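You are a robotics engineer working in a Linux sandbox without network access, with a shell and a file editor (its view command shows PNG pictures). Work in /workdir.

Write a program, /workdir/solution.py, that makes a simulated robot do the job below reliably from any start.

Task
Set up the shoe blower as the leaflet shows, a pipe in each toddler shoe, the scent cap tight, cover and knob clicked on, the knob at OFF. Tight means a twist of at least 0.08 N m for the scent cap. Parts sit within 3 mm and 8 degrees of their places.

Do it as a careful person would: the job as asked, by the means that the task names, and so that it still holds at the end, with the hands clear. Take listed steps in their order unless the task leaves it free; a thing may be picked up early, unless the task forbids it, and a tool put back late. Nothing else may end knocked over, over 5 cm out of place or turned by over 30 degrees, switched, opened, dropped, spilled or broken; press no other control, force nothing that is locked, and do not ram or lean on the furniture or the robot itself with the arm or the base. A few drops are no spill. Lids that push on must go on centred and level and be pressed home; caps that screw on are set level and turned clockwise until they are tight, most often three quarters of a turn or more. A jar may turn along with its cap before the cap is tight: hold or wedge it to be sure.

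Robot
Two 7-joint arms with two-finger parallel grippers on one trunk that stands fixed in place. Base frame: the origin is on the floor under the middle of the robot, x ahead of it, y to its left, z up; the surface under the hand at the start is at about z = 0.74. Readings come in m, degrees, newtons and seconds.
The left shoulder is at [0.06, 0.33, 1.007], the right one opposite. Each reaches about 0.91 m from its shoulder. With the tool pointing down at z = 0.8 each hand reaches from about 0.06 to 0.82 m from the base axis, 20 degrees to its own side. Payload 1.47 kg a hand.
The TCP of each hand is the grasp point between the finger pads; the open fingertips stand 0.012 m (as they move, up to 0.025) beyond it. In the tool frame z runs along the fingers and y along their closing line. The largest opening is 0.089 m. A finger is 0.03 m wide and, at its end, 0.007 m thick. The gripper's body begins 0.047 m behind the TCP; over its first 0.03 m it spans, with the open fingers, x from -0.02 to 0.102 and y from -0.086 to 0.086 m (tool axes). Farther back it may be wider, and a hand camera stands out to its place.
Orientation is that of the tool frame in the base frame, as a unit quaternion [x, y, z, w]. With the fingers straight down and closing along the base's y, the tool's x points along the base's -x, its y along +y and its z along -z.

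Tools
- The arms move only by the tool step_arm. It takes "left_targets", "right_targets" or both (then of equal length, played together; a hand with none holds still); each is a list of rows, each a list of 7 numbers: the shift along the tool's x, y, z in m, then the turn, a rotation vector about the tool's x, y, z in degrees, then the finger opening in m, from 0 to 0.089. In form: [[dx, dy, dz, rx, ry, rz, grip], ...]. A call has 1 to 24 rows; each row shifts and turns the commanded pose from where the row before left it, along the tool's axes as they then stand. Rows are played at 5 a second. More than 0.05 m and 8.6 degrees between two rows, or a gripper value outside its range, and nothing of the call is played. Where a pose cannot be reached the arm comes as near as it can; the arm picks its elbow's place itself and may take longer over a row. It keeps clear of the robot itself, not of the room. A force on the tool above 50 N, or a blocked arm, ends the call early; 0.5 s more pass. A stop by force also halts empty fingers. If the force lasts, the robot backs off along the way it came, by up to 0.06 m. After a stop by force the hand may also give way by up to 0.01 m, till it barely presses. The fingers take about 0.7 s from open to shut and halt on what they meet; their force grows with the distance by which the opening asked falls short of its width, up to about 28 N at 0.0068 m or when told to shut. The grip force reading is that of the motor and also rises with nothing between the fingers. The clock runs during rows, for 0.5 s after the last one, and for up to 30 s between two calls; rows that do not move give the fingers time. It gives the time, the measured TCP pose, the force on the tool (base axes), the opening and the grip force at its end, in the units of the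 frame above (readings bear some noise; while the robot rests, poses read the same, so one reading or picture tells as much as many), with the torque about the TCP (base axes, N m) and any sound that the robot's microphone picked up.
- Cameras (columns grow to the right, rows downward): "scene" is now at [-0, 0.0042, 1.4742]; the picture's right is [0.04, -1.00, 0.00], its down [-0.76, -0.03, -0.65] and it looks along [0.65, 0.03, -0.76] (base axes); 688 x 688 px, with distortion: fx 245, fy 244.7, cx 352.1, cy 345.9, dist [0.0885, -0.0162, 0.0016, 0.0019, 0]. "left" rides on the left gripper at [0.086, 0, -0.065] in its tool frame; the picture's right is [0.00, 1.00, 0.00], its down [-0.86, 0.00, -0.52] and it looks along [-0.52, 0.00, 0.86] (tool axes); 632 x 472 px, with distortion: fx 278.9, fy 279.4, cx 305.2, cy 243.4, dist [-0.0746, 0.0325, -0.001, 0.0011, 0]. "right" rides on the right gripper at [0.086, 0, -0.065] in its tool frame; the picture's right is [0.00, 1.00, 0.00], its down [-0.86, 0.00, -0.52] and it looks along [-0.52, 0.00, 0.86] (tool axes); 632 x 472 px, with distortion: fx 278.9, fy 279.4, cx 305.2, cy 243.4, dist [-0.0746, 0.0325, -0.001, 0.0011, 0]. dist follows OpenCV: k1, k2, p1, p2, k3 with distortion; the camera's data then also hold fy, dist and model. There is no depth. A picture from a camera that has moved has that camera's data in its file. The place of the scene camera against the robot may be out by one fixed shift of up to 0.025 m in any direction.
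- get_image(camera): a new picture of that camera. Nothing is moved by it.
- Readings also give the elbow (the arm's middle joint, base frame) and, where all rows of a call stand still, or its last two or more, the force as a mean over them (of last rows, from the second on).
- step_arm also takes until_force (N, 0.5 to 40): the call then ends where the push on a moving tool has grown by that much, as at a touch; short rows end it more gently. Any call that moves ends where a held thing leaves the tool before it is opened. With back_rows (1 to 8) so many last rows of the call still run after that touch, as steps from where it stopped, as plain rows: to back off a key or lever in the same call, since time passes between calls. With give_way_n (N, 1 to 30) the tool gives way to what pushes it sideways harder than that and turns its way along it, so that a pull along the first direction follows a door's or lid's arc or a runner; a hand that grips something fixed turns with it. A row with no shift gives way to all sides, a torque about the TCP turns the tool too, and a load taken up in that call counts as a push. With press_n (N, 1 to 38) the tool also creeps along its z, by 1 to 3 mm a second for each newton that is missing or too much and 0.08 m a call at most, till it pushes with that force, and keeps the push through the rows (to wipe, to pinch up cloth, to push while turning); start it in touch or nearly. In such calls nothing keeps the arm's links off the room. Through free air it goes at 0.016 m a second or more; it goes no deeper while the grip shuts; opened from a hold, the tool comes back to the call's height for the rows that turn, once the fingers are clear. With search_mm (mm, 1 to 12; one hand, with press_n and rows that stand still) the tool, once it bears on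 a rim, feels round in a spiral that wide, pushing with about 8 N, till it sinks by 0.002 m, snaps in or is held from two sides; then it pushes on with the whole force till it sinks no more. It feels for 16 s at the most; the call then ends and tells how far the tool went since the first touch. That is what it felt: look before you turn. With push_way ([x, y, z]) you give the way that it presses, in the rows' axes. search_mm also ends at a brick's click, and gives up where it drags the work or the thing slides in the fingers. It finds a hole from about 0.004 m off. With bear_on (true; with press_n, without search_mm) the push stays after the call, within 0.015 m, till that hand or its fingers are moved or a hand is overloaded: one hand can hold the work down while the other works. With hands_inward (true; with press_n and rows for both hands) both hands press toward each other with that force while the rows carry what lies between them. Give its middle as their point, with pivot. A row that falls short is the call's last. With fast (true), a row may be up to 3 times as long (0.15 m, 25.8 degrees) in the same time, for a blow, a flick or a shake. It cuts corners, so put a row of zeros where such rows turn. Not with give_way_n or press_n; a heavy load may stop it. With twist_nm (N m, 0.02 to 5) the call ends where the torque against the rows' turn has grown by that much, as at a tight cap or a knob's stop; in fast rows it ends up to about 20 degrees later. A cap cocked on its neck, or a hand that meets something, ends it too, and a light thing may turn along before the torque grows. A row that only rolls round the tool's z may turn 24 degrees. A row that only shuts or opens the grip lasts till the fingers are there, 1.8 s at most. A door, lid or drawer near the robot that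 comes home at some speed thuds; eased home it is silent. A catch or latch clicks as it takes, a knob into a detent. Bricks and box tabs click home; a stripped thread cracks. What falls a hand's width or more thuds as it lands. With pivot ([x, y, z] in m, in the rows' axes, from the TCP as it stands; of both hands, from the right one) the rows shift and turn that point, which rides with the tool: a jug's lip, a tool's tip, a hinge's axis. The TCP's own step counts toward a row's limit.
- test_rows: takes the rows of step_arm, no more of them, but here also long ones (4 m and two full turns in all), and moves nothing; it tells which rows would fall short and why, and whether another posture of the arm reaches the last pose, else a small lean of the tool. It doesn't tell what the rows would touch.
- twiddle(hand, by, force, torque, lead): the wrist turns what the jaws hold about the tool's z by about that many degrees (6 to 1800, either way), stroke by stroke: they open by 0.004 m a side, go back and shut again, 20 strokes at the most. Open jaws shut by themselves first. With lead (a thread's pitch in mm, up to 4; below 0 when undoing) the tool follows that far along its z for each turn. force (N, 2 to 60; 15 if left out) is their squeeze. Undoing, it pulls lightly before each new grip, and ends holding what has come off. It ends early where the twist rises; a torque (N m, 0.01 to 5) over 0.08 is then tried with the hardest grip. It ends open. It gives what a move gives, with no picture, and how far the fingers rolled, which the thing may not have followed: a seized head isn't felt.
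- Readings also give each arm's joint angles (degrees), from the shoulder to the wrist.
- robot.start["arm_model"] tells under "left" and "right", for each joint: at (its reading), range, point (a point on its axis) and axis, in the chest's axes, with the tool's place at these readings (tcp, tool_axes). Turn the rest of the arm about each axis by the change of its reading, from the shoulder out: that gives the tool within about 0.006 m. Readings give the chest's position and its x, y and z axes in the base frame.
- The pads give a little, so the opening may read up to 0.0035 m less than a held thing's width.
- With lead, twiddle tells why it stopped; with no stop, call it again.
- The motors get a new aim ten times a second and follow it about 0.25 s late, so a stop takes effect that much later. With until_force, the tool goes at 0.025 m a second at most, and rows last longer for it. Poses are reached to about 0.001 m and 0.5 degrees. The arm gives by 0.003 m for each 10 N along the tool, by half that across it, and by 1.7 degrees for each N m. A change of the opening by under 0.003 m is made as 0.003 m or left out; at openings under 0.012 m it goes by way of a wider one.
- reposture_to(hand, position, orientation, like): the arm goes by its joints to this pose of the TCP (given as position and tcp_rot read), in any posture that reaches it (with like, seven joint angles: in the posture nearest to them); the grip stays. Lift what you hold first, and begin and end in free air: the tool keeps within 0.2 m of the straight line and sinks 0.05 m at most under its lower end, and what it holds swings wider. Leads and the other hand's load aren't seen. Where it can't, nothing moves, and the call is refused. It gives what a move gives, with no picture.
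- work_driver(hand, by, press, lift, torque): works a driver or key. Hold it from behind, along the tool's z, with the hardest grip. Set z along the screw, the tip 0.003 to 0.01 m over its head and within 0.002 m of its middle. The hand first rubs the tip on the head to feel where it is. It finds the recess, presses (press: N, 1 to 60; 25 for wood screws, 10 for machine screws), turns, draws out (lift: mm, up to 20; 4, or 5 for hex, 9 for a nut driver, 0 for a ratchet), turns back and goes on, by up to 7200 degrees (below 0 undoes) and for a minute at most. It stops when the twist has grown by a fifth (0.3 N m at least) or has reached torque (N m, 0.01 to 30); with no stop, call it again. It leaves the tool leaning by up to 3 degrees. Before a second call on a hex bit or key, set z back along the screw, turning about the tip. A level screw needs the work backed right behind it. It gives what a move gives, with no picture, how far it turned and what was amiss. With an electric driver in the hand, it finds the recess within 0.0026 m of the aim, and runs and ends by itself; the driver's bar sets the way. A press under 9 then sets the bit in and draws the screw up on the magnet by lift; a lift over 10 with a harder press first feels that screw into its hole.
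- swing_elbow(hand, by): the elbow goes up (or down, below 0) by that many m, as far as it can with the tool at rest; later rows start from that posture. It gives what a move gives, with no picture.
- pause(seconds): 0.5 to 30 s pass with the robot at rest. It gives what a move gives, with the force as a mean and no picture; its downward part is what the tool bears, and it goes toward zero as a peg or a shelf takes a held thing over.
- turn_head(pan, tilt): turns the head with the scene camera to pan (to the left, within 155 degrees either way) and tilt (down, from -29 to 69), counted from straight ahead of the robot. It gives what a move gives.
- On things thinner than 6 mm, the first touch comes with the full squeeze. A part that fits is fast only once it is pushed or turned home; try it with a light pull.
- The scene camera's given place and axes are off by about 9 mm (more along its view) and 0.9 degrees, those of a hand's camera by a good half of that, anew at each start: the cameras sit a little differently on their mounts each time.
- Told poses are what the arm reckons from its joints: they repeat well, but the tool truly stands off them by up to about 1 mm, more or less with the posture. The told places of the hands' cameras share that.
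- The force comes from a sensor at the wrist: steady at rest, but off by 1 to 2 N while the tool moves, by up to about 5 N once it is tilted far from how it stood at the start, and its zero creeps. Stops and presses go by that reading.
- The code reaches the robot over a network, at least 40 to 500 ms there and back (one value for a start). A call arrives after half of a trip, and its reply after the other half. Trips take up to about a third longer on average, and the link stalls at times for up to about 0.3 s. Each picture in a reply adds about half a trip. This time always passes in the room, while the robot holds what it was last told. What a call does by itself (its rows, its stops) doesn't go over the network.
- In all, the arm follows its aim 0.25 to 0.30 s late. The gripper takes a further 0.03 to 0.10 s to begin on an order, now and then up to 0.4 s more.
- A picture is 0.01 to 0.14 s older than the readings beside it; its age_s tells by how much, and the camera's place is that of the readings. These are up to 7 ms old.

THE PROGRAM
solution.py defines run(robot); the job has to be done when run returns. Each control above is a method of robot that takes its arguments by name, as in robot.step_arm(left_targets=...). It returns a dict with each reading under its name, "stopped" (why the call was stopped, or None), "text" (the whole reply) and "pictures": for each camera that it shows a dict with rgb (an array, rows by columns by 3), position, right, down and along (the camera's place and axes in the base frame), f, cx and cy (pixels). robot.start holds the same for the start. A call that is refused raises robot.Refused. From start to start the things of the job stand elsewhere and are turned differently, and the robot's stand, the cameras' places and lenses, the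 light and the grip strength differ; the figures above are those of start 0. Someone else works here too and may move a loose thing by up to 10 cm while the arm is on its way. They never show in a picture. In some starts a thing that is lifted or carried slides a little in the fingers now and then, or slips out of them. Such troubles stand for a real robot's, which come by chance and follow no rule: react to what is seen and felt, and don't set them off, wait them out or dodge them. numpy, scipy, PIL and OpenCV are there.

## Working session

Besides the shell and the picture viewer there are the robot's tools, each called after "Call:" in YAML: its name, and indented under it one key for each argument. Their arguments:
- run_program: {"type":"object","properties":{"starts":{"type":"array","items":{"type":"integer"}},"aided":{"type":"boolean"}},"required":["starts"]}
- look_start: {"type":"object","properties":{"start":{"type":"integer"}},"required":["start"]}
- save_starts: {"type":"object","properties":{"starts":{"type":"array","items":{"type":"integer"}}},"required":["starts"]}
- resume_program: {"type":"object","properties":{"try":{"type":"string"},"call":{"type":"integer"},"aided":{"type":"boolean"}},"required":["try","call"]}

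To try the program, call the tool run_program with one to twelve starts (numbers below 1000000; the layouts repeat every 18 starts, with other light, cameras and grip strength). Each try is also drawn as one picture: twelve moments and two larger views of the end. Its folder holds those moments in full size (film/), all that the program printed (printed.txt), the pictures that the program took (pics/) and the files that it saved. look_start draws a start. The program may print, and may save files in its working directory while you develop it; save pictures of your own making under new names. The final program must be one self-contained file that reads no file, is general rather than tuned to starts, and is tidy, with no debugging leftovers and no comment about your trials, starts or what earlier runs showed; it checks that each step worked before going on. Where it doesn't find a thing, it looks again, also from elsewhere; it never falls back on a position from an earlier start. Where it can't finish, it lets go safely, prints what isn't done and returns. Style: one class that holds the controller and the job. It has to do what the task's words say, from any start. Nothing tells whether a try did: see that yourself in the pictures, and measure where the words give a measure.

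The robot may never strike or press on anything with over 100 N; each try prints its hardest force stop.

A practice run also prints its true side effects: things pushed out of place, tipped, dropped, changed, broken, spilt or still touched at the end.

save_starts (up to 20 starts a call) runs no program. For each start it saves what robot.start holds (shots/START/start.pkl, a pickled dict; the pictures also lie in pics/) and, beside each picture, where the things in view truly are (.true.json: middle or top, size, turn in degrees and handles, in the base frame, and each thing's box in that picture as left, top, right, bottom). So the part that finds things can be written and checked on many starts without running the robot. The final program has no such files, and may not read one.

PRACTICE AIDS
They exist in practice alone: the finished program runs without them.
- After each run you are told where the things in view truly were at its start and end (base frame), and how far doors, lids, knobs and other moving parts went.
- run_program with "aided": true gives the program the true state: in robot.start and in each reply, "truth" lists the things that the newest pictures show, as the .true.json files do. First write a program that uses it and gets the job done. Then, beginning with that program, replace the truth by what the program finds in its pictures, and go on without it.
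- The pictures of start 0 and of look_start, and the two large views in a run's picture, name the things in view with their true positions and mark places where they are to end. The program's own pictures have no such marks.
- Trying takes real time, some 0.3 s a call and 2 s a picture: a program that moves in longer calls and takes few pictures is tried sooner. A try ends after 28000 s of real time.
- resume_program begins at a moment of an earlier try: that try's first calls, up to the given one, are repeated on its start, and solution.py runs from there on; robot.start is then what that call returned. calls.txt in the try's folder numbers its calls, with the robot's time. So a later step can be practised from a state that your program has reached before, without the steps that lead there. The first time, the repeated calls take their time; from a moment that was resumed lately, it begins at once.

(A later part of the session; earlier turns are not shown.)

Call:
run_program:
  starts: [126,127,128,129,130,131]

```text
start 126: the program ran to its end; ended at 2294 s after 1702 calls; force stops 0; side effects: none; picture: runs/030_start126/film.png
truly, at the start (base frame, m): riser tube middle [0.653, -0.205, 0.773], turned -90.0 degrees; air pipe middle [0.759, -0.205, 0.789], turned -90.0 degrees; riser tube middle [0.653, -0.263, 0.773], turned -90.0 degrees; air pipe middle [0.759, -0.263, 0.789], turned -90.0 degrees; riser tube middle [0.653, -0.321, 0.773], turned -90.0 degrees; air pipe middle [0.759, -0.321, 0.789], turned -90.0 degrees; riser tube middle [0.653, -0.379, 0.773], turned -90.0 degrees; air pipe middle [0.722, -0.451, 0.756], turned 90.0 degrees; air filter middle [0.593, -0.342, 0.77], turned -90.0 degrees; scent cartridge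 middle [0.59, -0.205, 0.769], turned -90.0 degrees; red toddler shoe middle [0.546, 0.399, 0.778], turned -78.0 degrees; red toddler shoe middle [0.724, 0.423, 0.778], turned -84.0 degrees; blue toddler shoe middle [0.634, 0.418, 0.778], turned -85.0 degrees; blue toddler shoe middle [0.828, 0.419, 0.778], turned -79.0 degrees; filter cover middle [0.53, -0.342, 0.762], turned -90.0 degrees; scent cap middle [0.488, -0.173, 0.759], turned -176.0 degrees
truly, at the end (base frame, m): riser tube middle [0.711, 0.219, 0.811], turned -119.0 degrees; air pipe middle [0.669, 0.014, 0.824], turned -90.0 degrees; riser tube middle [0.711, 0.014, 0.811], turned -83.0 degrees; air pipe middle [0.669, 0.123, 0.825], turned -90.0 degrees; riser tube middle [0.711, -0.082, 0.811], turned -73.0 degrees; air pipe middle [0.669, 0.218, 0.824], turned -90.0 degrees; riser tube middle [0.711, 0.123, 0.811], turned -133.0 degrees; air pipe middle [0.669, -0.08, 0.825], turned -92.0 degrees; red toddler shoe middle [0.59, 0.219, 0.776], turned -180.0 degrees; red toddler shoe middle [0.589, 0.123, 0.776], turned -180.0 degrees; blue toddler shoe middle [0.59, -0.082, 0.776], turned 180.0 degrees; blue toddler shoe middle [0.589, 0.013, 0.776], turned 178.0 degrees; filter cover middle [0.774, 0.193, 0.819], turned -90.0 degrees; scent cap middle [0.774, 0.048, 0.816], turned 140.0 degrees; timer knob middle [0.774, -0.072, 0.796], turned -89.0 degrees; folded grey shorts middle [0.424, -0.728, 0.764], turned -89.0 degrees
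filter: it slipped out of the fingers
red shoe: it isn't where it was
pipe: it slipped out of the fingers
The shoe blower is set up.

start 127: the program ran to its end; ended at 1779 s after 1277 calls; force stops 0; side effects: none; picture: runs/030_start127/film.png
truly, at the start (base frame, m): riser tube middle [0.603, -0.205, 0.773], turned -90.0 degrees; air pipe middle [0.709, -0.205, 0.789], turned -90.0 degrees; riser tube middle [0.603, -0.263, 0.773], turned -90.0 degrees; air pipe middle [0.709, -0.263, 0.789], turned -90.0 degrees; riser tube middle [0.598, -0.334, 0.773], turned -160.0 degrees; air pipe middle [0.709, -0.321, 0.789], turned -90.0 degrees; riser tube middle [0.582, -0.383, 0.773], turned 172.0 degrees; air pipe middle [0.709, -0.379, 0.789], turned -90.0 degrees; air filter middle [0.543, -0.342, 0.77], turned -90.0 degrees; scent cartridge middle [0.507, -0.325, 0.769], turned -98.0 degrees; red toddler shoe middle [0.463, 0.403, 0.778], turned 27.0 degrees; red toddler shoe middle [0.697, 0.47, 0.778], turned 89.0 degrees; blue toddler shoe middle [0.594, 0.412, 0.778], turned -94.0 degrees; blue toddler shoe middle [0.816, 0.467, 0.778], turned 59.0 degrees; filter cover middle [0.436, -0.341, 0.76], turned 58.0 degrees; scent cap middle [0.444, -0.231, 0.762], turned -153.0 degrees
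truly, at the end (base frame, m): riser tube middle [0.661, 0.218, 0.811], turned -121.0 degrees; air pipe middle [0.619, -0.083, 0.825], turned -89.0 degrees; riser tube middle [0.661, -0.082, 0.811], turned -165.0 degrees; air pipe middle [0.619, 0.013, 0.824], turned -90.0 degrees; riser tube middle [0.661, 0.123, 0.811], turned 162.0 degrees; air pipe middle [0.619, 0.123, 0.825], turned -90.0 degrees; riser tube middle [0.661, 0.013, 0.811], turned 180.0 degrees; air pipe middle [0.619, 0.218, 0.824], turned -90.0 degrees; red toddler shoe middle [0.538, 0.123, 0.776], turned -180.0 degrees; red toddler shoe middle [0.539, 0.217, 0.776], turned -180.0 degrees; blue toddler shoe middle [0.538, -0.081, 0.776], turned 180.0 degrees; blue toddler shoe middle [0.54, 0.014, 0.776], turned -180.0 degrees; filter cover middle [0.724, 0.193, 0.819], turned 89.0 degrees; scent cap middle [0.724, 0.048, 0.816], turned 118.0 degrees; timer knob middle [0.724, -0.072, 0.796], turned -90.0 degrees; draining board middle [0.638, 0.407, 0.744], turned -91.0 degrees
The shoe blower is set up.

start 128: the program ran to its end; ended at 1853 s after 1193 calls; force stops 0; side effects: none; picture: runs/030_start128/film.png
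truly, at the start (base frame, m): riser tube middle [0.581, -0.184, 0.773], turned -171.0 degrees; air pipe middle [0.709, -0.205, 0.789], turned -90.0 degrees; riser tube middle [0.603, -0.263, 0.773], turned -90.0 degrees; air pipe middle [0.709, -0.263, 0.789], turned -90.0 degrees; riser tube middle [0.603, -0.321, 0.773], turned -90.0 degrees; air pipe middle [0.709, -0.321, 0.789], turned -90.0 degrees; riser tube middle [0.603, -0.379, 0.773], turned -90.0 degrees; air pipe middle [0.666, -0.464, 0.753], turned -85.0 degrees; air filter middle [0.543, -0.342, 0.77], turned -90.0 degrees; scent cartridge middle [0.522, -0.176, 0.769], turned -122.0 degrees; red toddler shoe middle [0.445, 0.408, 0.778], turned 2.0 degrees; red toddler shoe middle [0.664, 0.418, 0.778], turned 89.0 degrees; blue toddler shoe middle [0.585, 0.41, 0.778], turned -93.0 degrees; blue toddler shoe middle [0.796, 0.415, 0.778], turned 88.0 degrees; filter cover middle [0.318, -0.359, 0.754], turned 34.0 degrees; scent cap middle [0.46, -0.27, 0.763], turned 180.0 degrees
truly, at the end (base frame, m): riser tube middle [0.661, 0.218, 0.811], turned 111.0 degrees; air pipe middle [0.619, 0.011, 0.824], turned -88.0 degrees; riser tube middle [0.661, 0.013, 0.811], turned -65.0 degrees; air pipe middle [0.619, 0.123, 0.824], turned -90.0 degrees; riser tube middle [0.661, -0.082, 0.811], turned 7.0 degrees; air pipe middle [0.619, 0.22, 0.824], turned -92.0 degrees; riser tube middle [0.661, 0.123, 0.811], turned -151.0 degrees; air pipe middle [0.619, -0.082, 0.824], turned -90.0 degrees; red toddler shoe middle [0.54, 0.123, 0.776], turned -180.0 degrees; red toddler shoe middle [0.539, 0.218, 0.776], turned -180.0 degrees; blue toddler shoe middle [0.541, -0.081, 0.776], turned -180.0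 degrees; blue toddler shoe middle [0.54, 0.015, 0.776], turned 177.0 degrees; filter cover middle [0.724, 0.193, 0.819], turned 90.0 degrees; scent cap middle [0.724, 0.048, 0.816], turned 57.0 degrees; timer knob middle [0.724, -0.072, 0.796], turned -91.0 degrees; draining board middle [0.63, 0.406, 0.744], turned -90.0 degrees
pipe: it isn't where it was
The shoe blower is set up.

start 129: the program ran to its end; ended at 1693 s after 1213 calls; force stops 0; side effects: none; picture: runs/030_start129/film.png
truly, at the start (base frame, m): riser tube middle [0.603, -0.105, 0.773], turned -90.0 degrees; air pipe middle [0.709, -0.105, 0.789], turned -90.0 degrees; riser tube middle [0.603, -0.163, 0.773], turned -90.0 degrees; air pipe middle [0.709, -0.163, 0.789], turned -90.0 degrees; riser tube middle [0.603, -0.221, 0.773], turned -90.0 degrees; air pipe middle [0.709, -0.221, 0.789], turned -90.0 degrees; riser tube middle [0.603, -0.279, 0.773], turned -90.0 degrees; air pipe middle [0.709, -0.279, 0.789], turned -90.0 degrees; air filter middle [0.543, -0.242, 0.77], turned -90.0 degrees; scent cartridge middle [0.521, -0.055, 0.756], turned 5.0 degrees; red toddler shoe middle [0.457, 0.513, 0.778], turned -36.0 degrees; red toddler shoe middle [0.686, 0.527, 0.778], turned -86.0 degrees; blue toddler shoe middle [0.595, 0.525, 0.778], turned -87.0 degrees; blue toddler shoe middle [0.823, 0.587, 0.777], turned -55.0 degrees; filter cover middle [0.423, -0.232, 0.754], turned 92.0 degrees; scent cap middle [0.438, -0.141, 0.76], turned 125.0 degrees
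truly, at the end (base frame, m): riser tube middle [0.661, 0.319, 0.811], turned -145.0 degrees; air pipe middle [0.618, 0.318, 0.824], turned -89.0 degrees; riser tube middle [0.661, 0.223, 0.811], turned -158.0 degrees; air pipe middle [0.619, 0.018, 0.824], turned -89.0 degrees; riser tube middle [0.661, 0.114, 0.811], turned -88.0 degrees; air pipe middle [0.619, 0.114, 0.824], turned -90.0 degrees; riser tube middle [0.661, 0.018, 0.811], turned -89.0 degrees; air pipe middle [0.619, 0.223, 0.825], turned -90.0 degrees; red toddler shoe middle [0.539, 0.223, 0.776], turned 180.0 degrees; red toddler shoe middle [0.538, 0.318, 0.776], turned 179.0 degrees; blue toddler shoe middle [0.539, 0.018, 0.776], turned -180.0 degrees; blue toddler shoe middle [0.538, 0.113, 0.776], turned 180.0 degrees; filter cover middle [0.724, 0.293, 0.819], turned -91.0 degrees; scent cap middle [0.724, 0.148, 0.816], turned 27.0 degrees; timer knob middle [0.724, 0.028, 0.796], turned -88.0 degrees; folded grey shorts middle [0.374, -0.628, 0.764], turned -89.0 degrees
The shoe blower is set up.

start 130: the program ran to its end; ended at 1404 s after 1083 calls; force stops 0; side effects: none; picture: runs/030_start130/film.png
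truly, at the start (base frame, m): riser tube middle [0.603, -0.105, 0.773], turned -90.0 degrees; air pipe middle [0.709, -0.105, 0.789], turned -90.0 degrees; riser tube middle [0.603, -0.163, 0.773], turned -90.0 degrees; air pipe middle [0.709, -0.163, 0.789], turned -90.0 degrees; riser tube middle [0.603, -0.221, 0.773], turned -90.0 degrees; air pipe middle [0.709, -0.221, 0.789], turned -90.0 degrees; riser tube middle [0.603, -0.279, 0.773], turned -90.0 degrees; air pipe middle [0.709, -0.279, 0.789], turned -90.0 degrees; air filter middle [0.543, -0.242, 0.77], turned -90.0 degrees; scent cartridge middle [0.54, -0.105, 0.769], turned -90.0 degrees; red toddler shoe middle [0.503, 0.504, 0.778], turned -87.0 degrees; red toddler shoe middle [0.683, 0.501, 0.778], turned -93.0 degrees; blue toddler shoe middle [0.593, 0.51, 0.778], turned -94.0 degrees; blue toddler shoe middle [0.775, 0.597, 0.778], turned 98.0 degrees; filter cover middle [0.399, -0.227, 0.754], turned 3.0 degrees; scent cap middle [0.483, -0.121, 0.763], turned 162.0 degrees
truly, at the end (base frame, m): riser tube middle [0.66, 0.318, 0.811], turned -149.0 degrees; air pipe middle [0.618, 0.318, 0.824], turned -90.0 degrees; riser tube middle [0.661, 0.223, 0.811], turned -66.0 degrees; air pipe middle [0.619, 0.018, 0.825], turned -90.0 degrees; riser tube middle [0.661, 0.113, 0.811], turned -71.0 degrees; air pipe middle [0.619, 0.113, 0.825], turned -90.0 degrees; riser tube middle [0.661, 0.018, 0.811], turned -69.0 degrees; air pipe middle [0.618, 0.224, 0.824], turned -91.0 degrees; red toddler shoe middle [0.539, 0.318, 0.776], turned 180.0 degrees; red toddler shoe middle [0.539, 0.224, 0.776], turned 180.0 degrees; blue toddler shoe middle [0.539, 0.018, 0.776], turned 180.0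 degrees; blue toddler shoe middle [0.538, 0.114, 0.776], turned 178.0 degrees; filter cover middle [0.724, 0.293, 0.819], turned -90.0 degrees; scent cap middle [0.724, 0.148, 0.816], turned 74.0 degrees; timer knob middle [0.724, 0.028, 0.796], turned -91.0 degrees; folded grey shorts middle [0.374, -0.628, 0.764], turned -89.0 degrees
riser: the fingers didn't close on it as they should
The shoe blower is set up.

start 131: the program ran to its end; ended at 1503 s after 1052 calls; force stops 0; side effects: none; picture: runs/030_start131/film.png
truly, at the start (base frame, m): riser tube middle [0.603, -0.155, 0.773], turned -90.0 degrees; air pipe middle [0.709, -0.155, 0.789], turned -90.0 degrees; riser tube middle [0.603, -0.213, 0.773], turned -90.0 degrees; air pipe middle [0.709, -0.213, 0.789], turned -90.0 degrees; riser tube middle [0.603, -0.271, 0.773], turned -90.0 degrees; air pipe middle [0.709, -0.271, 0.789], turned -90.0 degrees; riser tube middle [0.603, -0.329, 0.773], turned -90.0 degrees; air pipe middle [0.709, -0.329, 0.789], turned -90.0 degrees; air filter middle [0.543, -0.292, 0.77], turned -90.0 degrees; scent cartridge middle [0.54, -0.155, 0.769], turned -90.0 degrees; red toddler shoe middle [0.474, 0.441, 0.778], turned -80.0 degrees; red toddler shoe middle [0.637, 0.544, 0.778], turned 100.0 degrees; blue toddler shoe middle [0.563, 0.458, 0.778], turned -87.0 degrees; blue toddler shoe middle [0.742, 0.477, 0.778], turned -79.0 degrees; filter cover middle [0.285, -0.228, 0.754], turned -150.0 degrees; scent cap middle [0.439, -0.202, 0.76], turned -51.0 degrees
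truly, at the end (base frame, m): riser tube middle [0.661, 0.268, 0.811], turned -130.0 degrees; air pipe middle [0.619, 0.269, 0.825], turned -91.0 degrees; riser tube middle [0.661, 0.173, 0.811], turned -97.0 degrees; air pipe middle [0.619, -0.032, 0.825], turned -89.0 degrees; riser tube middle [0.661, -0.031, 0.811], turned -54.0 degrees; air pipe middle [0.619, 0.063, 0.824], turned -89.0 degrees; riser tube middle [0.661, 0.064, 0.811], turned -116.0 degrees; air pipe middle [0.619, 0.173, 0.824], turned -90.0 degrees; red toddler shoe middle [0.538, 0.173, 0.776], turned -180.0 degrees; red toddler shoe middle [0.538, 0.268, 0.776], turned 180.0 degrees; blue toddler shoe middle [0.539, -0.031, 0.776], turned 180.0 degrees; blue toddler shoe middle [0.538, 0.064, 0.776], turned -180.0 degrees; filter cover middle [0.724, 0.243, 0.819], turned 90.0 degrees; scent cap middle [0.724, 0.098, 0.816], turned -62.0 degrees; timer knob middle [0.724, -0.022, 0.796], turned -90.0 degrees; folded grey shorts middle [0.374, -0.678, 0.764], turned -89.0 degrees
The shoe blower is set up.
```

```bash
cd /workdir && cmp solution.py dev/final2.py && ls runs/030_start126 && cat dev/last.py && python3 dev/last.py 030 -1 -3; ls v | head
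```

```text
calls.txt
film
film.png
pics
printed.txt
solution.py
import sys,glob
from PIL import Image, ImageDraw
ds=sorted(glob.glob('/workdir/runs/%s_*'%sys.argv[1])); k=[int(a) for a in sys.argv[2:]] or [-1]; W,H=632*2//3,472*2//3
ims=[(d,sorted(glob.glob(d+'/pics/*.png'),key=lambda f:int(f.split('/')[-1].split('_')[0]))[i]) for d in ds for i in k]; cols=3 if len(k)==1 else 4
out=Image.new('RGB',(W*cols,H*-(-len(ims)//cols)))
for n,(d,f) in enumerate(ims):
    im=Image.open(f).convert('RGB').rotate(180).resize((W,H),Image.LANCZOS); ImageDraw.Draw(im).text((3,3),d.split('_')[-1]+' '+f.split('/')[-1],fill=(255,255,0)); out.paste(im,(n%cols*W,n//cols*H))
out.save('/workdir/v/a.png')
a.png
all_scene.png
b.png
u0.png
u3.png
```

View /workdir/runs/030_start126/film.png

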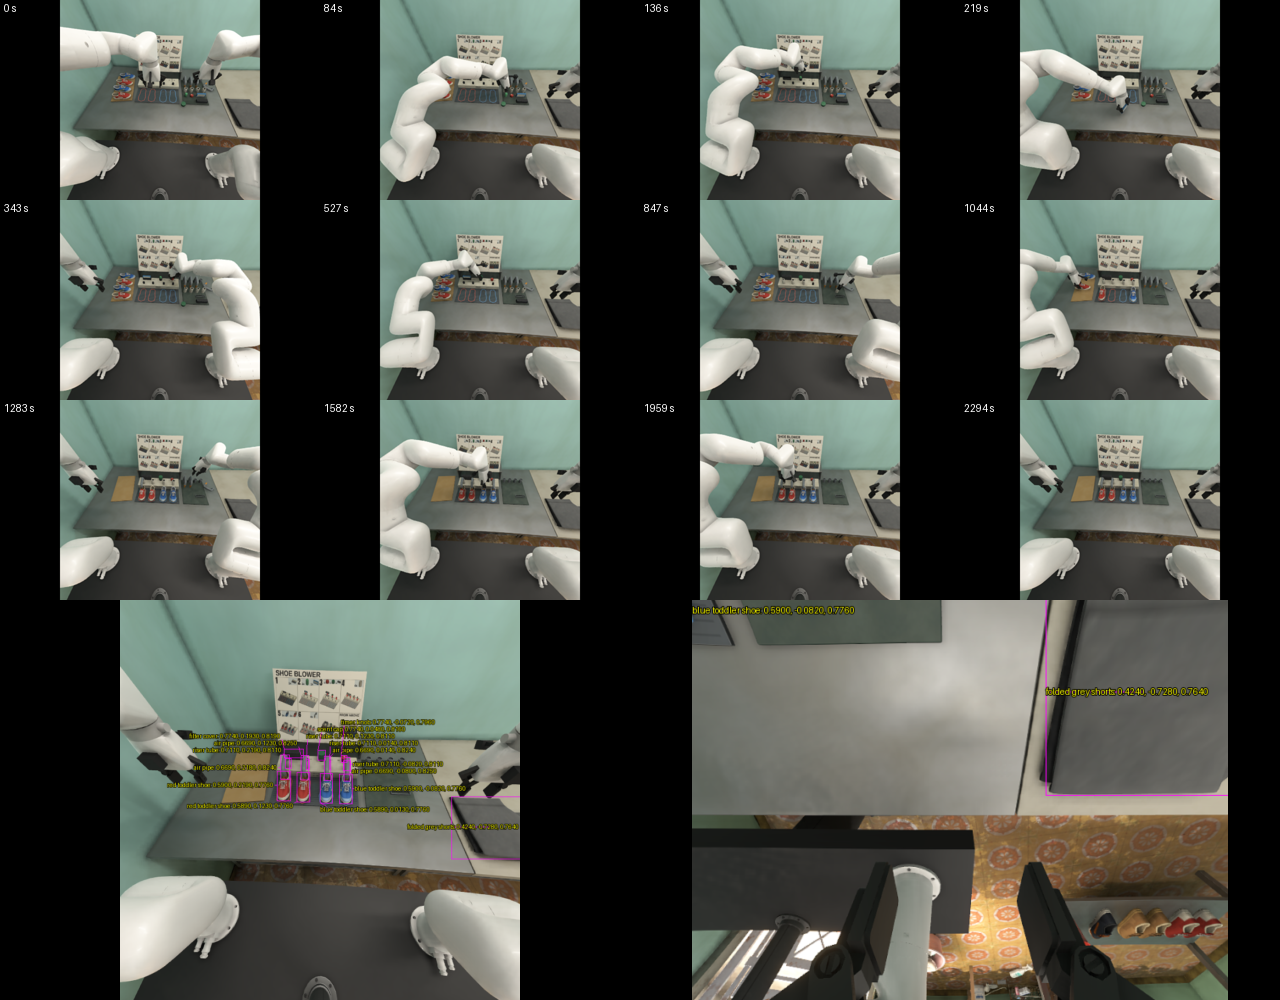

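View /workdir/v/a.png

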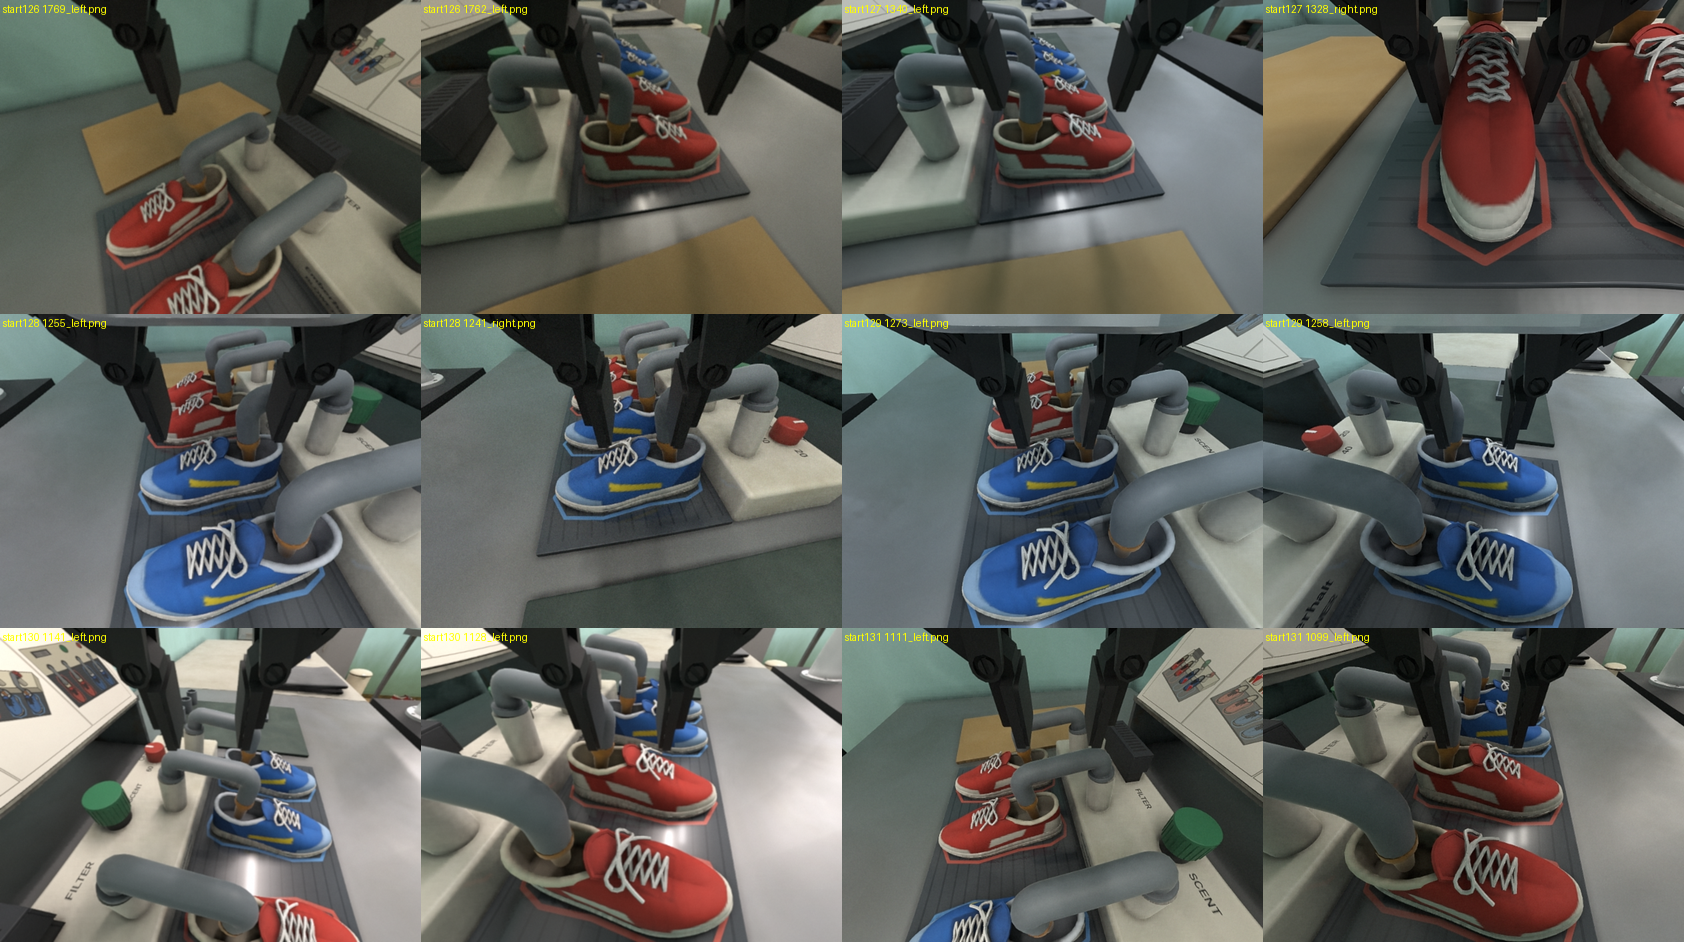

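```bash
cd /workdir && sed -n 1080,1480p solution.py
```

```text
        between = start + share * (end - start)
        path.append(drawn_to(hand, first + share * (last - first), np.r_[between[:2, 3], level], unit(between[:3, 2])))
    return [*path, last]


def is_free(hand, path, opening, load, scene):
    """Whether arm, gripper and load stay clear along a path; near its ends they may be as close as they are there."""
    pieces = [np.linspace(a, b, int(np.abs(b - a).max() / 3) + 6) for a, b in zip(path, path[1:])]
    for piece in pieces:
        places = forward(hand, piece)[0][:, :3, 3]
        astray = np.linalg.norm(places - np.linspace(places[0], places[-1], len(places)), axis=1)
        if astray.max() > 0.15 or places[:, 2].min() < min(places[0, 2], places[-1, 2]) - 0.035:
            return False
    tools, chain = forward(hand, np.concatenate(pieces))
    rooms = [arm_clearance(chain, scene), clearances(tools, opening, scene).min(1)]
    if len(load):
        points = apply(tools, load)
        rooms.append(np.minimum(scene.tree.query(points, distance_upper_bound=0.03)[0],
                                points[..., 2] - TABLE - 8 * MM).min(1))
    gone = [np.linalg.norm(tools[:, :3, 3] - tools[end, :3, 3], axis=1) for end in (0, -1)]
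    return all(np.all(room > np.minimum(0.025, np.minimum(room[0] + 0.2 * gone[0], room[-1] + 0.2 * gone[1]) - 3 * MM))
               for room in rooms)


# ---------------------------------------------------------------- the job

CAMERA_AT, CAMERA_ALONG = np.array([0.086, 0.0, -0.0645]), np.array([-0.5165, 0.0, 0.8563])
CRUISE = TABLE + 0.105
PARKING = {hand: hand_at((0.38, 0.42 * SIDE[hand], 1.03), 180) for hand in HANDS}
# Camera places (x, y, height, heading, pitch) and the zones that they show, all counted from the blower.
SURVEY = {"left": ((-0.21, 0.02, 0.25, 0, 12), (-0.31, 0.22, 0.32, 35, 0),
                   (-0.06, 0.17, 0.29, 85, 0), (-0.10, 0.44, 0.32, -65, 0)),
          "right": ((-0.21, -0.16, 0.25, 55, 12), (-0.33, -0.34, 0.32, -20, 0),
                    (-0.12, -0.17, 0.28, -85, 0), (-0.06, -0.56, 0.29, 80, 0))}
ZONES, ZONE_SIZE = np.array([(-0.02, 0.39, 0.0), (-0.12, -0.38, 0.0)]), np.array([0.34, 0.22, 0.0])
STEADY = np.array([MM, MM, MM, 0.002, 0.002, 0.002])
RESTING = np.array([1.5 * MM, 1.5 * MM, 0.1 * MM, 0.001, 0.001, 0.04])
GUIDED = np.array([0.3 * MM, 0.3 * MM, 4 * MM, 0.003, 0.003, 0.01])


def make_place(pose, depth=0.0):
    """A place to put a part: how deep it goes in, how much of that takes a push, and the kind that belongs there."""
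    return Record(pose=pose, depth=depth, snug=0.0, kind=None, flaw=0.0)


def make_seat(kind, at, z, depth=0.0, snug=0.0, turn=0.0, settling=np.eye(4)):
    """A part's place on the blower, and how the part moves after it is put there."""
    local = shift(np.multiply((*at, z), MM)) @ spin(2, turn)
    return Record(pose=None, depth=depth * MM, snug=snug * MM, kind=kind, flaw=0.0, local=local, settling=settling,
                  part=None, fast=False, pushes=0, tries=0, done=False)


def seated_guesses(seat):
    """Where a part may stand that a seat guides: at any height from home to barely in."""
    poses = [blend(seat.pose @ seat.settling, shift(0, 0, 0.7 * seat.depth) @ seat.pose, share) for share in (0, 0.5, 1)]
    return [(pose, GUIDED, WIDE[2:]) for pose in poses if seat.depth and seat.kind is not PIPE]


def is_toppled(thing):
    return thing.kind in SHOES and tilt_of(thing.pose) > 50


def is_slide(seat, carry):
    """Whether a carry is a small correction at a seat, for which the part needn't be lifted."""
    offset, angle = (carry.end - carry.start)[:3, 3], gap(carry.start, carry.end)[1]
    return (carry.place.kind and np.all(np.abs(offset) < (0.012, 0.012, 4 * MM))
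            and (seat.fast or angle < 14 and not seat.snug))


def leaflet_order():
    droop = shift(-8 * MM, 0, 1.7 * MM) @ spin(1, -9)
    return [make_seat(CARTRIDGE, NECK, 66.3, 25, 19),
            make_seat(FILTER, SLOT, 67.4, 27, 19),
            make_seat(KNOB, SHAFT, 55.4, 10.5, 2),
            make_seat(CAP, NECK, 82, 3.7, settling=shift(0, 0, -6 * MM)),
            make_seat(COVER, SLOT, 79.5, 7, 3),
            *[make_seat(RISER, (0, y), 70, 19.7) for y in SPIGOTS],
            *[make_seat(RED_SHOE if y > 0 else BLUE_SHOE, (SHOE_X, y), 6, turn=180)
              for y in sorted(SPIGOTS, key=abs, reverse=True)],
            *[make_seat(PIPE, (0, y), 120, 16.5, settling=droop) for y in SPIGOTS]]


class ShoeBlowerJob:
    """Moves the arms, keeps track of the things and sets the blower up. A step that goes wrong raises RuntimeError."""

    def __init__(self, robot):
        self.robot, self.state = robot, robot.start
        self.grip = dict.fromkeys(HANDS, OPEN)
        self.errors = {camera: np.zeros(10) for camera in ("scene", *HANDS)}
        self.white = dict.fromkeys(self.errors, (200, 197, 180))
        self.seats, self.things, self.views = leaflet_order(), [], []
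        self.blower, self.load, self.last_seen = None, None, {}
        self.busy, self.snapped = set(HANDS), False

    # ------------------------------------------------------------ moving

    def tool(self, hand):
        return pose_of(self.state[hand + "_position"], Rotation.from_quat(self.state[hand + "_tcp_rot"]).as_matrix())

    def force(self, hand):
        return np.array(self.state[hand + "_wrist_force"])

    def others(self, *but):
        return [thing for thing in self.things if not any(thing is other for other in but)]

    def scene(self, *but):
        return scene_of(self.others(*but, self.load and self.load.thing))

    def step(self, hand, changes, **options):
        """Plays changes of the tool's pose, and tells why they were stopped, if they were."""
        turns = Rotation.from_matrix(changes[:, :3, :3]).as_rotvec(degrees=True)
        rows = np.c_[changes[:, :3, 3], turns, np.full(len(changes), self.grip[hand])].tolist()
        for first in range(0, len(rows), 24):
            try:
                self.state = self.robot.step_arm(**{hand + "_targets": rows[first:first + 24]}, **options)
            except self.robot.Refused as refusal:
                raise RuntimeError(f"a move was refused ({refusal})") from refusal
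            for sound in re.findall("snap|click|pop", str(self.state.get("heard"))):
                self.snapped = sound != "pop"
            self.check_load()
            if self.state["stopped"]:
                break
        return self.state["stopped"]

    def stay(self, hand, rows, **options):
        return self.step(hand, shift(np.zeros((rows, 3))), **options)

    def set_grip(self, hand, opening):
        if self.grip[hand] != opening:
            self.grip[hand] = opening
            self.stay(hand, 1)

    def check_load(self):
        if self.load and self.state[self.load.hand + "_gripper_width"] < 0.5 * self.load.grasp.width:
            thing = self.load.thing
            thing.pose = self.tool(self.load.hand)
            self.release()
            self.lose(thing, "it slipped out of the fingers")

    def glide(self, hand, goal, stride=0.035, **until):
        """Moves in a straight line, or only until the tool feels a given force or twist; tells whether it did."""
        start = self.tool(hand)
        distance, angle = gap(start, goal)
        poses = np.array([blend(start, goal, share)
                          for share in np.linspace(0, 1, int(max(distance / stride, angle / 7)) + 2)])
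        stopped = self.step(hand, inverse(poses[:-1]) @ poses[1:], **until)
        if stopped and not until:
            raise RuntimeError(stopped)
        return bool(stopped)

    def settle(self, hand, goal):
        """Moves in a straight line and makes up for what the arm falls short by, unless something is in the way."""
        idle = self.force(hand)
        for slack in (0.4, 0.4, 0.6, 0.9):
            distance, angle = gap(self.tool(hand), goal)
            if distance < slack * MM and angle < slack:
                return
            self.glide(hand, goal)
            if np.linalg.norm(self.force(hand) - idle) > 6:
                self.ease(hand, idle)
                return
        if gap(self.tool(hand), goal)[0] > 4 * MM:
            raise RuntimeError("the arm doesn't get there")

    def press(self, hand, newtons, rows=6, **options):
        down = (-UP @ self.tool(hand)[:3, :3]).tolist()
        return self.stay(hand, rows, press_n=newtons, push_way=down, **(options or {"give_way_n": 1}))

    def ease(self, hand, idle):
        """Takes back a push until the force reads as it did in free air."""
        for _ in range(4):
            push = self.force(hand) - idle
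            if np.linalg.norm(push) < 3:
                return
            if push[2] > 8:
                self.press(hand, push[2] / 3)
            else:
                self.step(hand, shift([np.clip(push, -8, 8) @ self.tool(hand)[:3, :3] * 0.2 * MM]))

    def load_points(self):
        return apply(self.load.hold, self.load.thing.kind.mesh.skin[::12]) if self.load else np.zeros((0, 3))

    def aloft(self, hand, pose):
        """The pose raised until the fingers and their load pass over loose things, as far as the arm reaches."""
        lowest = apply(pose, np.r_[self.load_points(), [[0, 0, 0.025]]])[:, 2].min()
        poses = shift(np.outer(np.linspace(max(CRUISE - lowest, 0), 0, 6), UP)) @ pose
        return poses[np.argmax(np.isfinite(postures(hand, poses)[1].min(1)))]

    def travel(self, hand, goal):
        """Brings a hand to a pose from above, with the other hand out of its way."""
        for other in self.busy - {hand}:
            self.park(other)
        self.busy.add(hand)
        top = self.aloft(hand, goal)
        self.swing(hand, top)
        return top

    def park(self, hand):
        self.swing(hand, PARKING[hand])
        self.busy.discard(hand)

    def swing(self, hand, goal):
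        """Rises, then goes to a pose, if need be by way of the open space in front of the shoulder."""
        rise = self.aloft(hand, self.tool(hand))
        if gap(rise, self.tool(hand))[0] > 5 * MM:
            self.glide(hand, rise)
        if not self.sweep(hand, goal):
            halfway = pose_of((0.45, 0.25 * SIDE[hand], TABLE + 0.28), self.tool(hand)[:3, :3])
            if not (np.isfinite(postures(hand, goal)[1].min()) and self.sweep(hand, halfway) and self.sweep(hand, goal)):
                raise RuntimeError("no free way was found")

    def sweep(self, hand, goal):
        """Goes by the joints along a path that is free; tells whether there was one."""
        scene, (joints, strain) = self.scene(), postures(hand, goal, 2.0)
        strain = strain + np.abs(joints - self.state[hand + "_joint angles"]).sum(1) / 300
        strain[np.isfinite(strain)] += 10 * (arm_clearance(forward(hand, joints[np.isfinite(strain)])[1], scene) < 0.012)
        opening = np.clip(self.state[hand + "_gripper_width"], 0, OPEN)
        paths = (joint_path(hand, np.array(self.state[hand + "_joint angles"]), joints[index], *detour)
                 for index, detour in product(np.argsort(strain)[:12:4], DETOURS) if np.isfinite(strain[index]))
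        free = (path for path in paths if is_free(hand, path, opening, self.load_points(), scene))
        return any(self.follow(hand, path[1:], goal) for path in islice(free, 5))

    def follow(self, hand, path, goal):
        """Goes through postures, the last of which reaches the goal; tells whether the robot accepted them."""
        for joints, pose in zip(path, [*forward(hand, path)[0][:-1], goal]):
            try:
                self.state = self.robot.reposture_to(hand=hand, position=pose[:3, 3].tolist(), like=joints.tolist(),
                                                     orientation=Rotation.from_matrix(pose[:3, :3]).as_quat().tolist())
            except self.robot.Refused:
                return False
            self.check_load()
            if self.state["stopped"]:
                raise RuntimeError(self.state["stopped"])
        return True

    # ------------------------------------------------------------ looking

    def view_of(self, camera, picture):
        hand, view = camera if camera in HANDS else HANDS[0], make_view(picture)
        view.tool, view.opening = self.tool(hand), self.state[hand + "_gripper_width"]
        return settle_view(view, self.errors[camera], self.white[camera])

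    def snap(self, camera):
        self.state = self.robot.pause(seconds=0.5)
        self.check_load()
        return self.view_of(camera, self.robot.get_image(camera=camera)["pictures"][camera])

    def snap_from(self, hand, pose):
        if gap(self.travel(hand, pose), pose)[0] > MM:
            self.glide(hand, pose)
        return self.snap(hand)

    def look(self, point, earlier, distance):
        """A picture of a point from a side that the earlier ones don't show, or None if the hands can't get one."""
        heading, pitch = np.array(list(product(range(0, 360, 20), (-12, 0, 14)))).T
        tools = hand_at(point, heading, pitch) @ shift(-CAMERA_AT - distance * CAMERA_ALONG)
        scene, ways = self.scene(), -tools[:, :3, :3] @ CAMERA_ALONG
        sight = scene.tree.query(point + ways[:, None] * np.arange(0.04, distance, 0.008)[:, None],
                                 distance_upper_bound=0.04)[0]
        cost = 2 * np.exp(-np.square(sight / 0.012)).sum(1) + (pitch < 0)
        for view in earlier:
            cost += 8 * np.exp(-np.sum((ways - unit(view.pose[:3, 3] - point)) ** 2, 1) / 0.6) * shows(view, point)
        cost = cost + [efforts(tools, self.grip[hand], scene, TABLE + 0.07, [hand])[0] + 2 * (hand not in self.busy)
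                       + gap(tools, self.tool(hand))[1] / 120 + 30 * np.maximum(-SIDE[hand] * tools[:, 1, 3] - 0.05, 0)
                       for hand in HANDS]
        for side, index in zip(*np.unravel_index(np.argsort(cost, None)[:4], cost.shape)):
            if np.isfinite(cost[side, index]):
                with suppress(RuntimeError):
                    return self.snap_from(HANDS[side], tools[index])
        return None

    def screens(self, but):
        return screens_of(self.others(but))

    def blower_near(self, point, views):
        """The blower's pose as some pictures show it around a point."""
        mesh, pose = around(BLOWER.mesh, apply(inverse(self.blower.pose), point[None]), 0.1), self.blower.pose
        return best_fit(mesh, views, self.screens(self.blower), [(pose, STEADY, FINE), (pose, SLID, WIDE)])[1]

    def anchor(self, view, point):
        """Makes up for a posture's own small error by the blower's edges around a point, and returns the change."""
        change = self.blower.pose @ inverse(self.blower_near(point, [view]))
        view.pose, view.tool, view.hand = change @ view.pose, change @ view.tool, apply(change, view.hand)
        return change

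    def move_blower(self, pose):
        pose = shift(*pose[:2, 3], TABLE) @ spin(2, yaw_of(pose))
        for seat in self.seats:
            seat.pose = pose @ seat.local
            if seat.done:
                seat.part.pose = pose @ inverse(self.blower.pose) @ seat.part.pose
        self.blower.pose = pose

    def blower_views(self):
        """Ever more pictures that may show the blower."""
        for camera, picture in self.robot.start["pictures"].items():
            if camera in HANDS:
                yield self.view_of(camera, picture)
        for hand in HANDS:
            self.park(hand)
        yield self.snap("scene")
        for hand, heading in product(HANDS, (0, 35, -35)):
            with suppress(RuntimeError):
                yield self.snap_from(hand, hand_at((0.42, 0.18 * SIDE[hand], 1.08), heading))

    def find_blower(self):
        for view in self.blower_views():
            match, pose = spot_blower(view)
            if match > 0.45:
                self.blower = Record(kind=BLOWER, pose=pose)
                self.things.append(self.blower)
                return
        raise RuntimeError("the blower wasn't found")

    def survey(self):
        """Looks at the blower and at both sides of it, which also calibrates the hands' cameras."""
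        poses = []
        for hand, places in SURVEY.items():
            views, errors, pose = [], self.errors[hand], None
            for *position, heading, pitch in places:
                with suppress(RuntimeError):
                    tool = self.blower.pose @ hand_at(position, heading, pitch) @ shift(-CAMERA_AT)
                    views.append(self.snap_from(hand, tool))
                    if pose is None:
                        match, pose = spot_blower(views[0])
                        pose = pose if match > 0.35 else self.blower.pose
                    errors, pose = calibrate(views, errors, pose, (12, 8, 5.5, 4, 2.5, 1.5))
                    self.white[hand] = deck_colour(views, pose)
                    views = [settle_view(view, errors, self.white[hand]) for view in views]
            if len(views) < 2:
                raise RuntimeError(f"the {hand} hand can't get a look at the blower")
            self.errors[hand], pose = calibrate(views, errors, pose, (2.5, 1.5, 1, 1))
            self.views += [settle_view(view, self.errors[hand], self.white[hand]) for view in views]
            poses.append(pose)
        self.move_blower(blend(*poses, 0.5))
        for kind in PARTS:
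            self.find(kind, apply(self.blower.pose, ZONES), ZONE_SIZE, 0.07)
        self.things += spot_tray(self.views, self.things)
        for kind in PARTS:
            alike = self.all_of(kind) or [thing for thing in self.things if thing.kind not in SHOES] or [self.blower]
            self.search(kind, np.median([thing.pose[:3, 3] for thing in alike], 0))

    def all_of(self, kind):
        return [thing for thing in self.things if thing.kind is kind]

    def find(self, kind, spots, size, height):
        """Adds the missing things of a kind that the fresh pictures show around these spots."""
        missing, found = kind.count - len(self.all_of(kind)), []
        for spot in spots:
            views = [view for view in self.views if shows(view, spot)][-6:]
            if len(views) > 1 and missing:
                found += seek(kind, views, spot - size, spot + size + height * UP, self.things, missing)
        for thing in sorted(filter(self.can_rest, found), key=lambda thing: -thing.score)[:missing]:
            self.things.append(thing)
            thing.pose = self.rested(kind, thing.pose)

    def find_seated(self, kind):
        """Adds the missing things of a kind that the fresh pictures show in empty seats."""
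        for seat in self.seats:
            views = [view for view in self.views if shows(view, seat.pose[:3, 3])][-4:]
            empty = seat.kind is kind and all(gap(thing.pose, seat.pose)[0] > 0.03 for thing in self.all_of(kind))
            if empty and seat.tries and len(views) > 1 and len(self.all_of(kind)) < kind.count:
                score, pose = best_fit(kind.mesh, views, self.screens(None), seated_guesses(seat))
                if score > 1.1 * kind.least:
                    pose = turned_to_marks(kind, pose, views) if kind is KNOB else pose
                    self.things.append(Record(kind=kind, score=score, pose=pose))

    def can_rest(self, thing):
        """Whether something bears a thing up, other than the leaflet, whose drawings look like the parts."""
        points = apply(thing.pose, thing.kind.mesh.skin)
        x, y, _ = apply(inverse(self.blower.pose), points).mean(0)
        borne = points[:, 2].min() < TABLE + 0.016 or self.scene().tree.query(points)[0].min() < 6 * MM
        return borne and (x < 0.11 or abs(y) > 0.225)

    def rested(self, kind, pose):
        on_mat = np.all(np.abs((inverse(self.blower.pose) @ pose)[:2, 3] + (0.12, 0)) < (0.1, 0.215))
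        return pose if kind is PIPE else rested(kind, pose, [TABLE + MAT] if on_mat else SUPPORTS)

    def search(self, kind, near):
        """Looks until all things of a kind are known: first around a point, then all over the table, and all that twice."""
        near = np.r_[near[:2], TABLE]
        spots = apply(self.blower.pose, lattice((-0.32, -0.1, 0.12), np.arange(-0.5, 0.5, 0.23), [0]))
        spots = sorted(spots, key=lambda spot: np.linalg.norm(spot - near))
        for spot, looks in 2 * ((near, 6), *((spot, 3) for spot in spots)):
            for _ in range(looks):
                if len(self.all_of(kind)) == kind.count:
                    return
                view = self.look(spot + 0.02 * UP, self.views, 0.29)
                self.views = self.views[-9:] + [view] * (view is not None)
                if sum(shows(view, spot) for view in self.views) > 2:
                    self.find_seated(kind)
                    self.find(kind, [spot], np.array([0.2, 0.2, 0]), 0.12)
        if len(self.all_of(kind)) < kind.count:
            raise RuntimeError(f"a {kind.name} wasn't found")

    def forget(self, thing):
        """Drops a thing from the known ones, so that it will be sought anew."""
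        self.things, self.views, self.last_seen[thing.kind.name] = self.others(thing), [], thing.pose[:3, 3]
        self.unseat(thing)

    def lose(self, thing, trouble):
```

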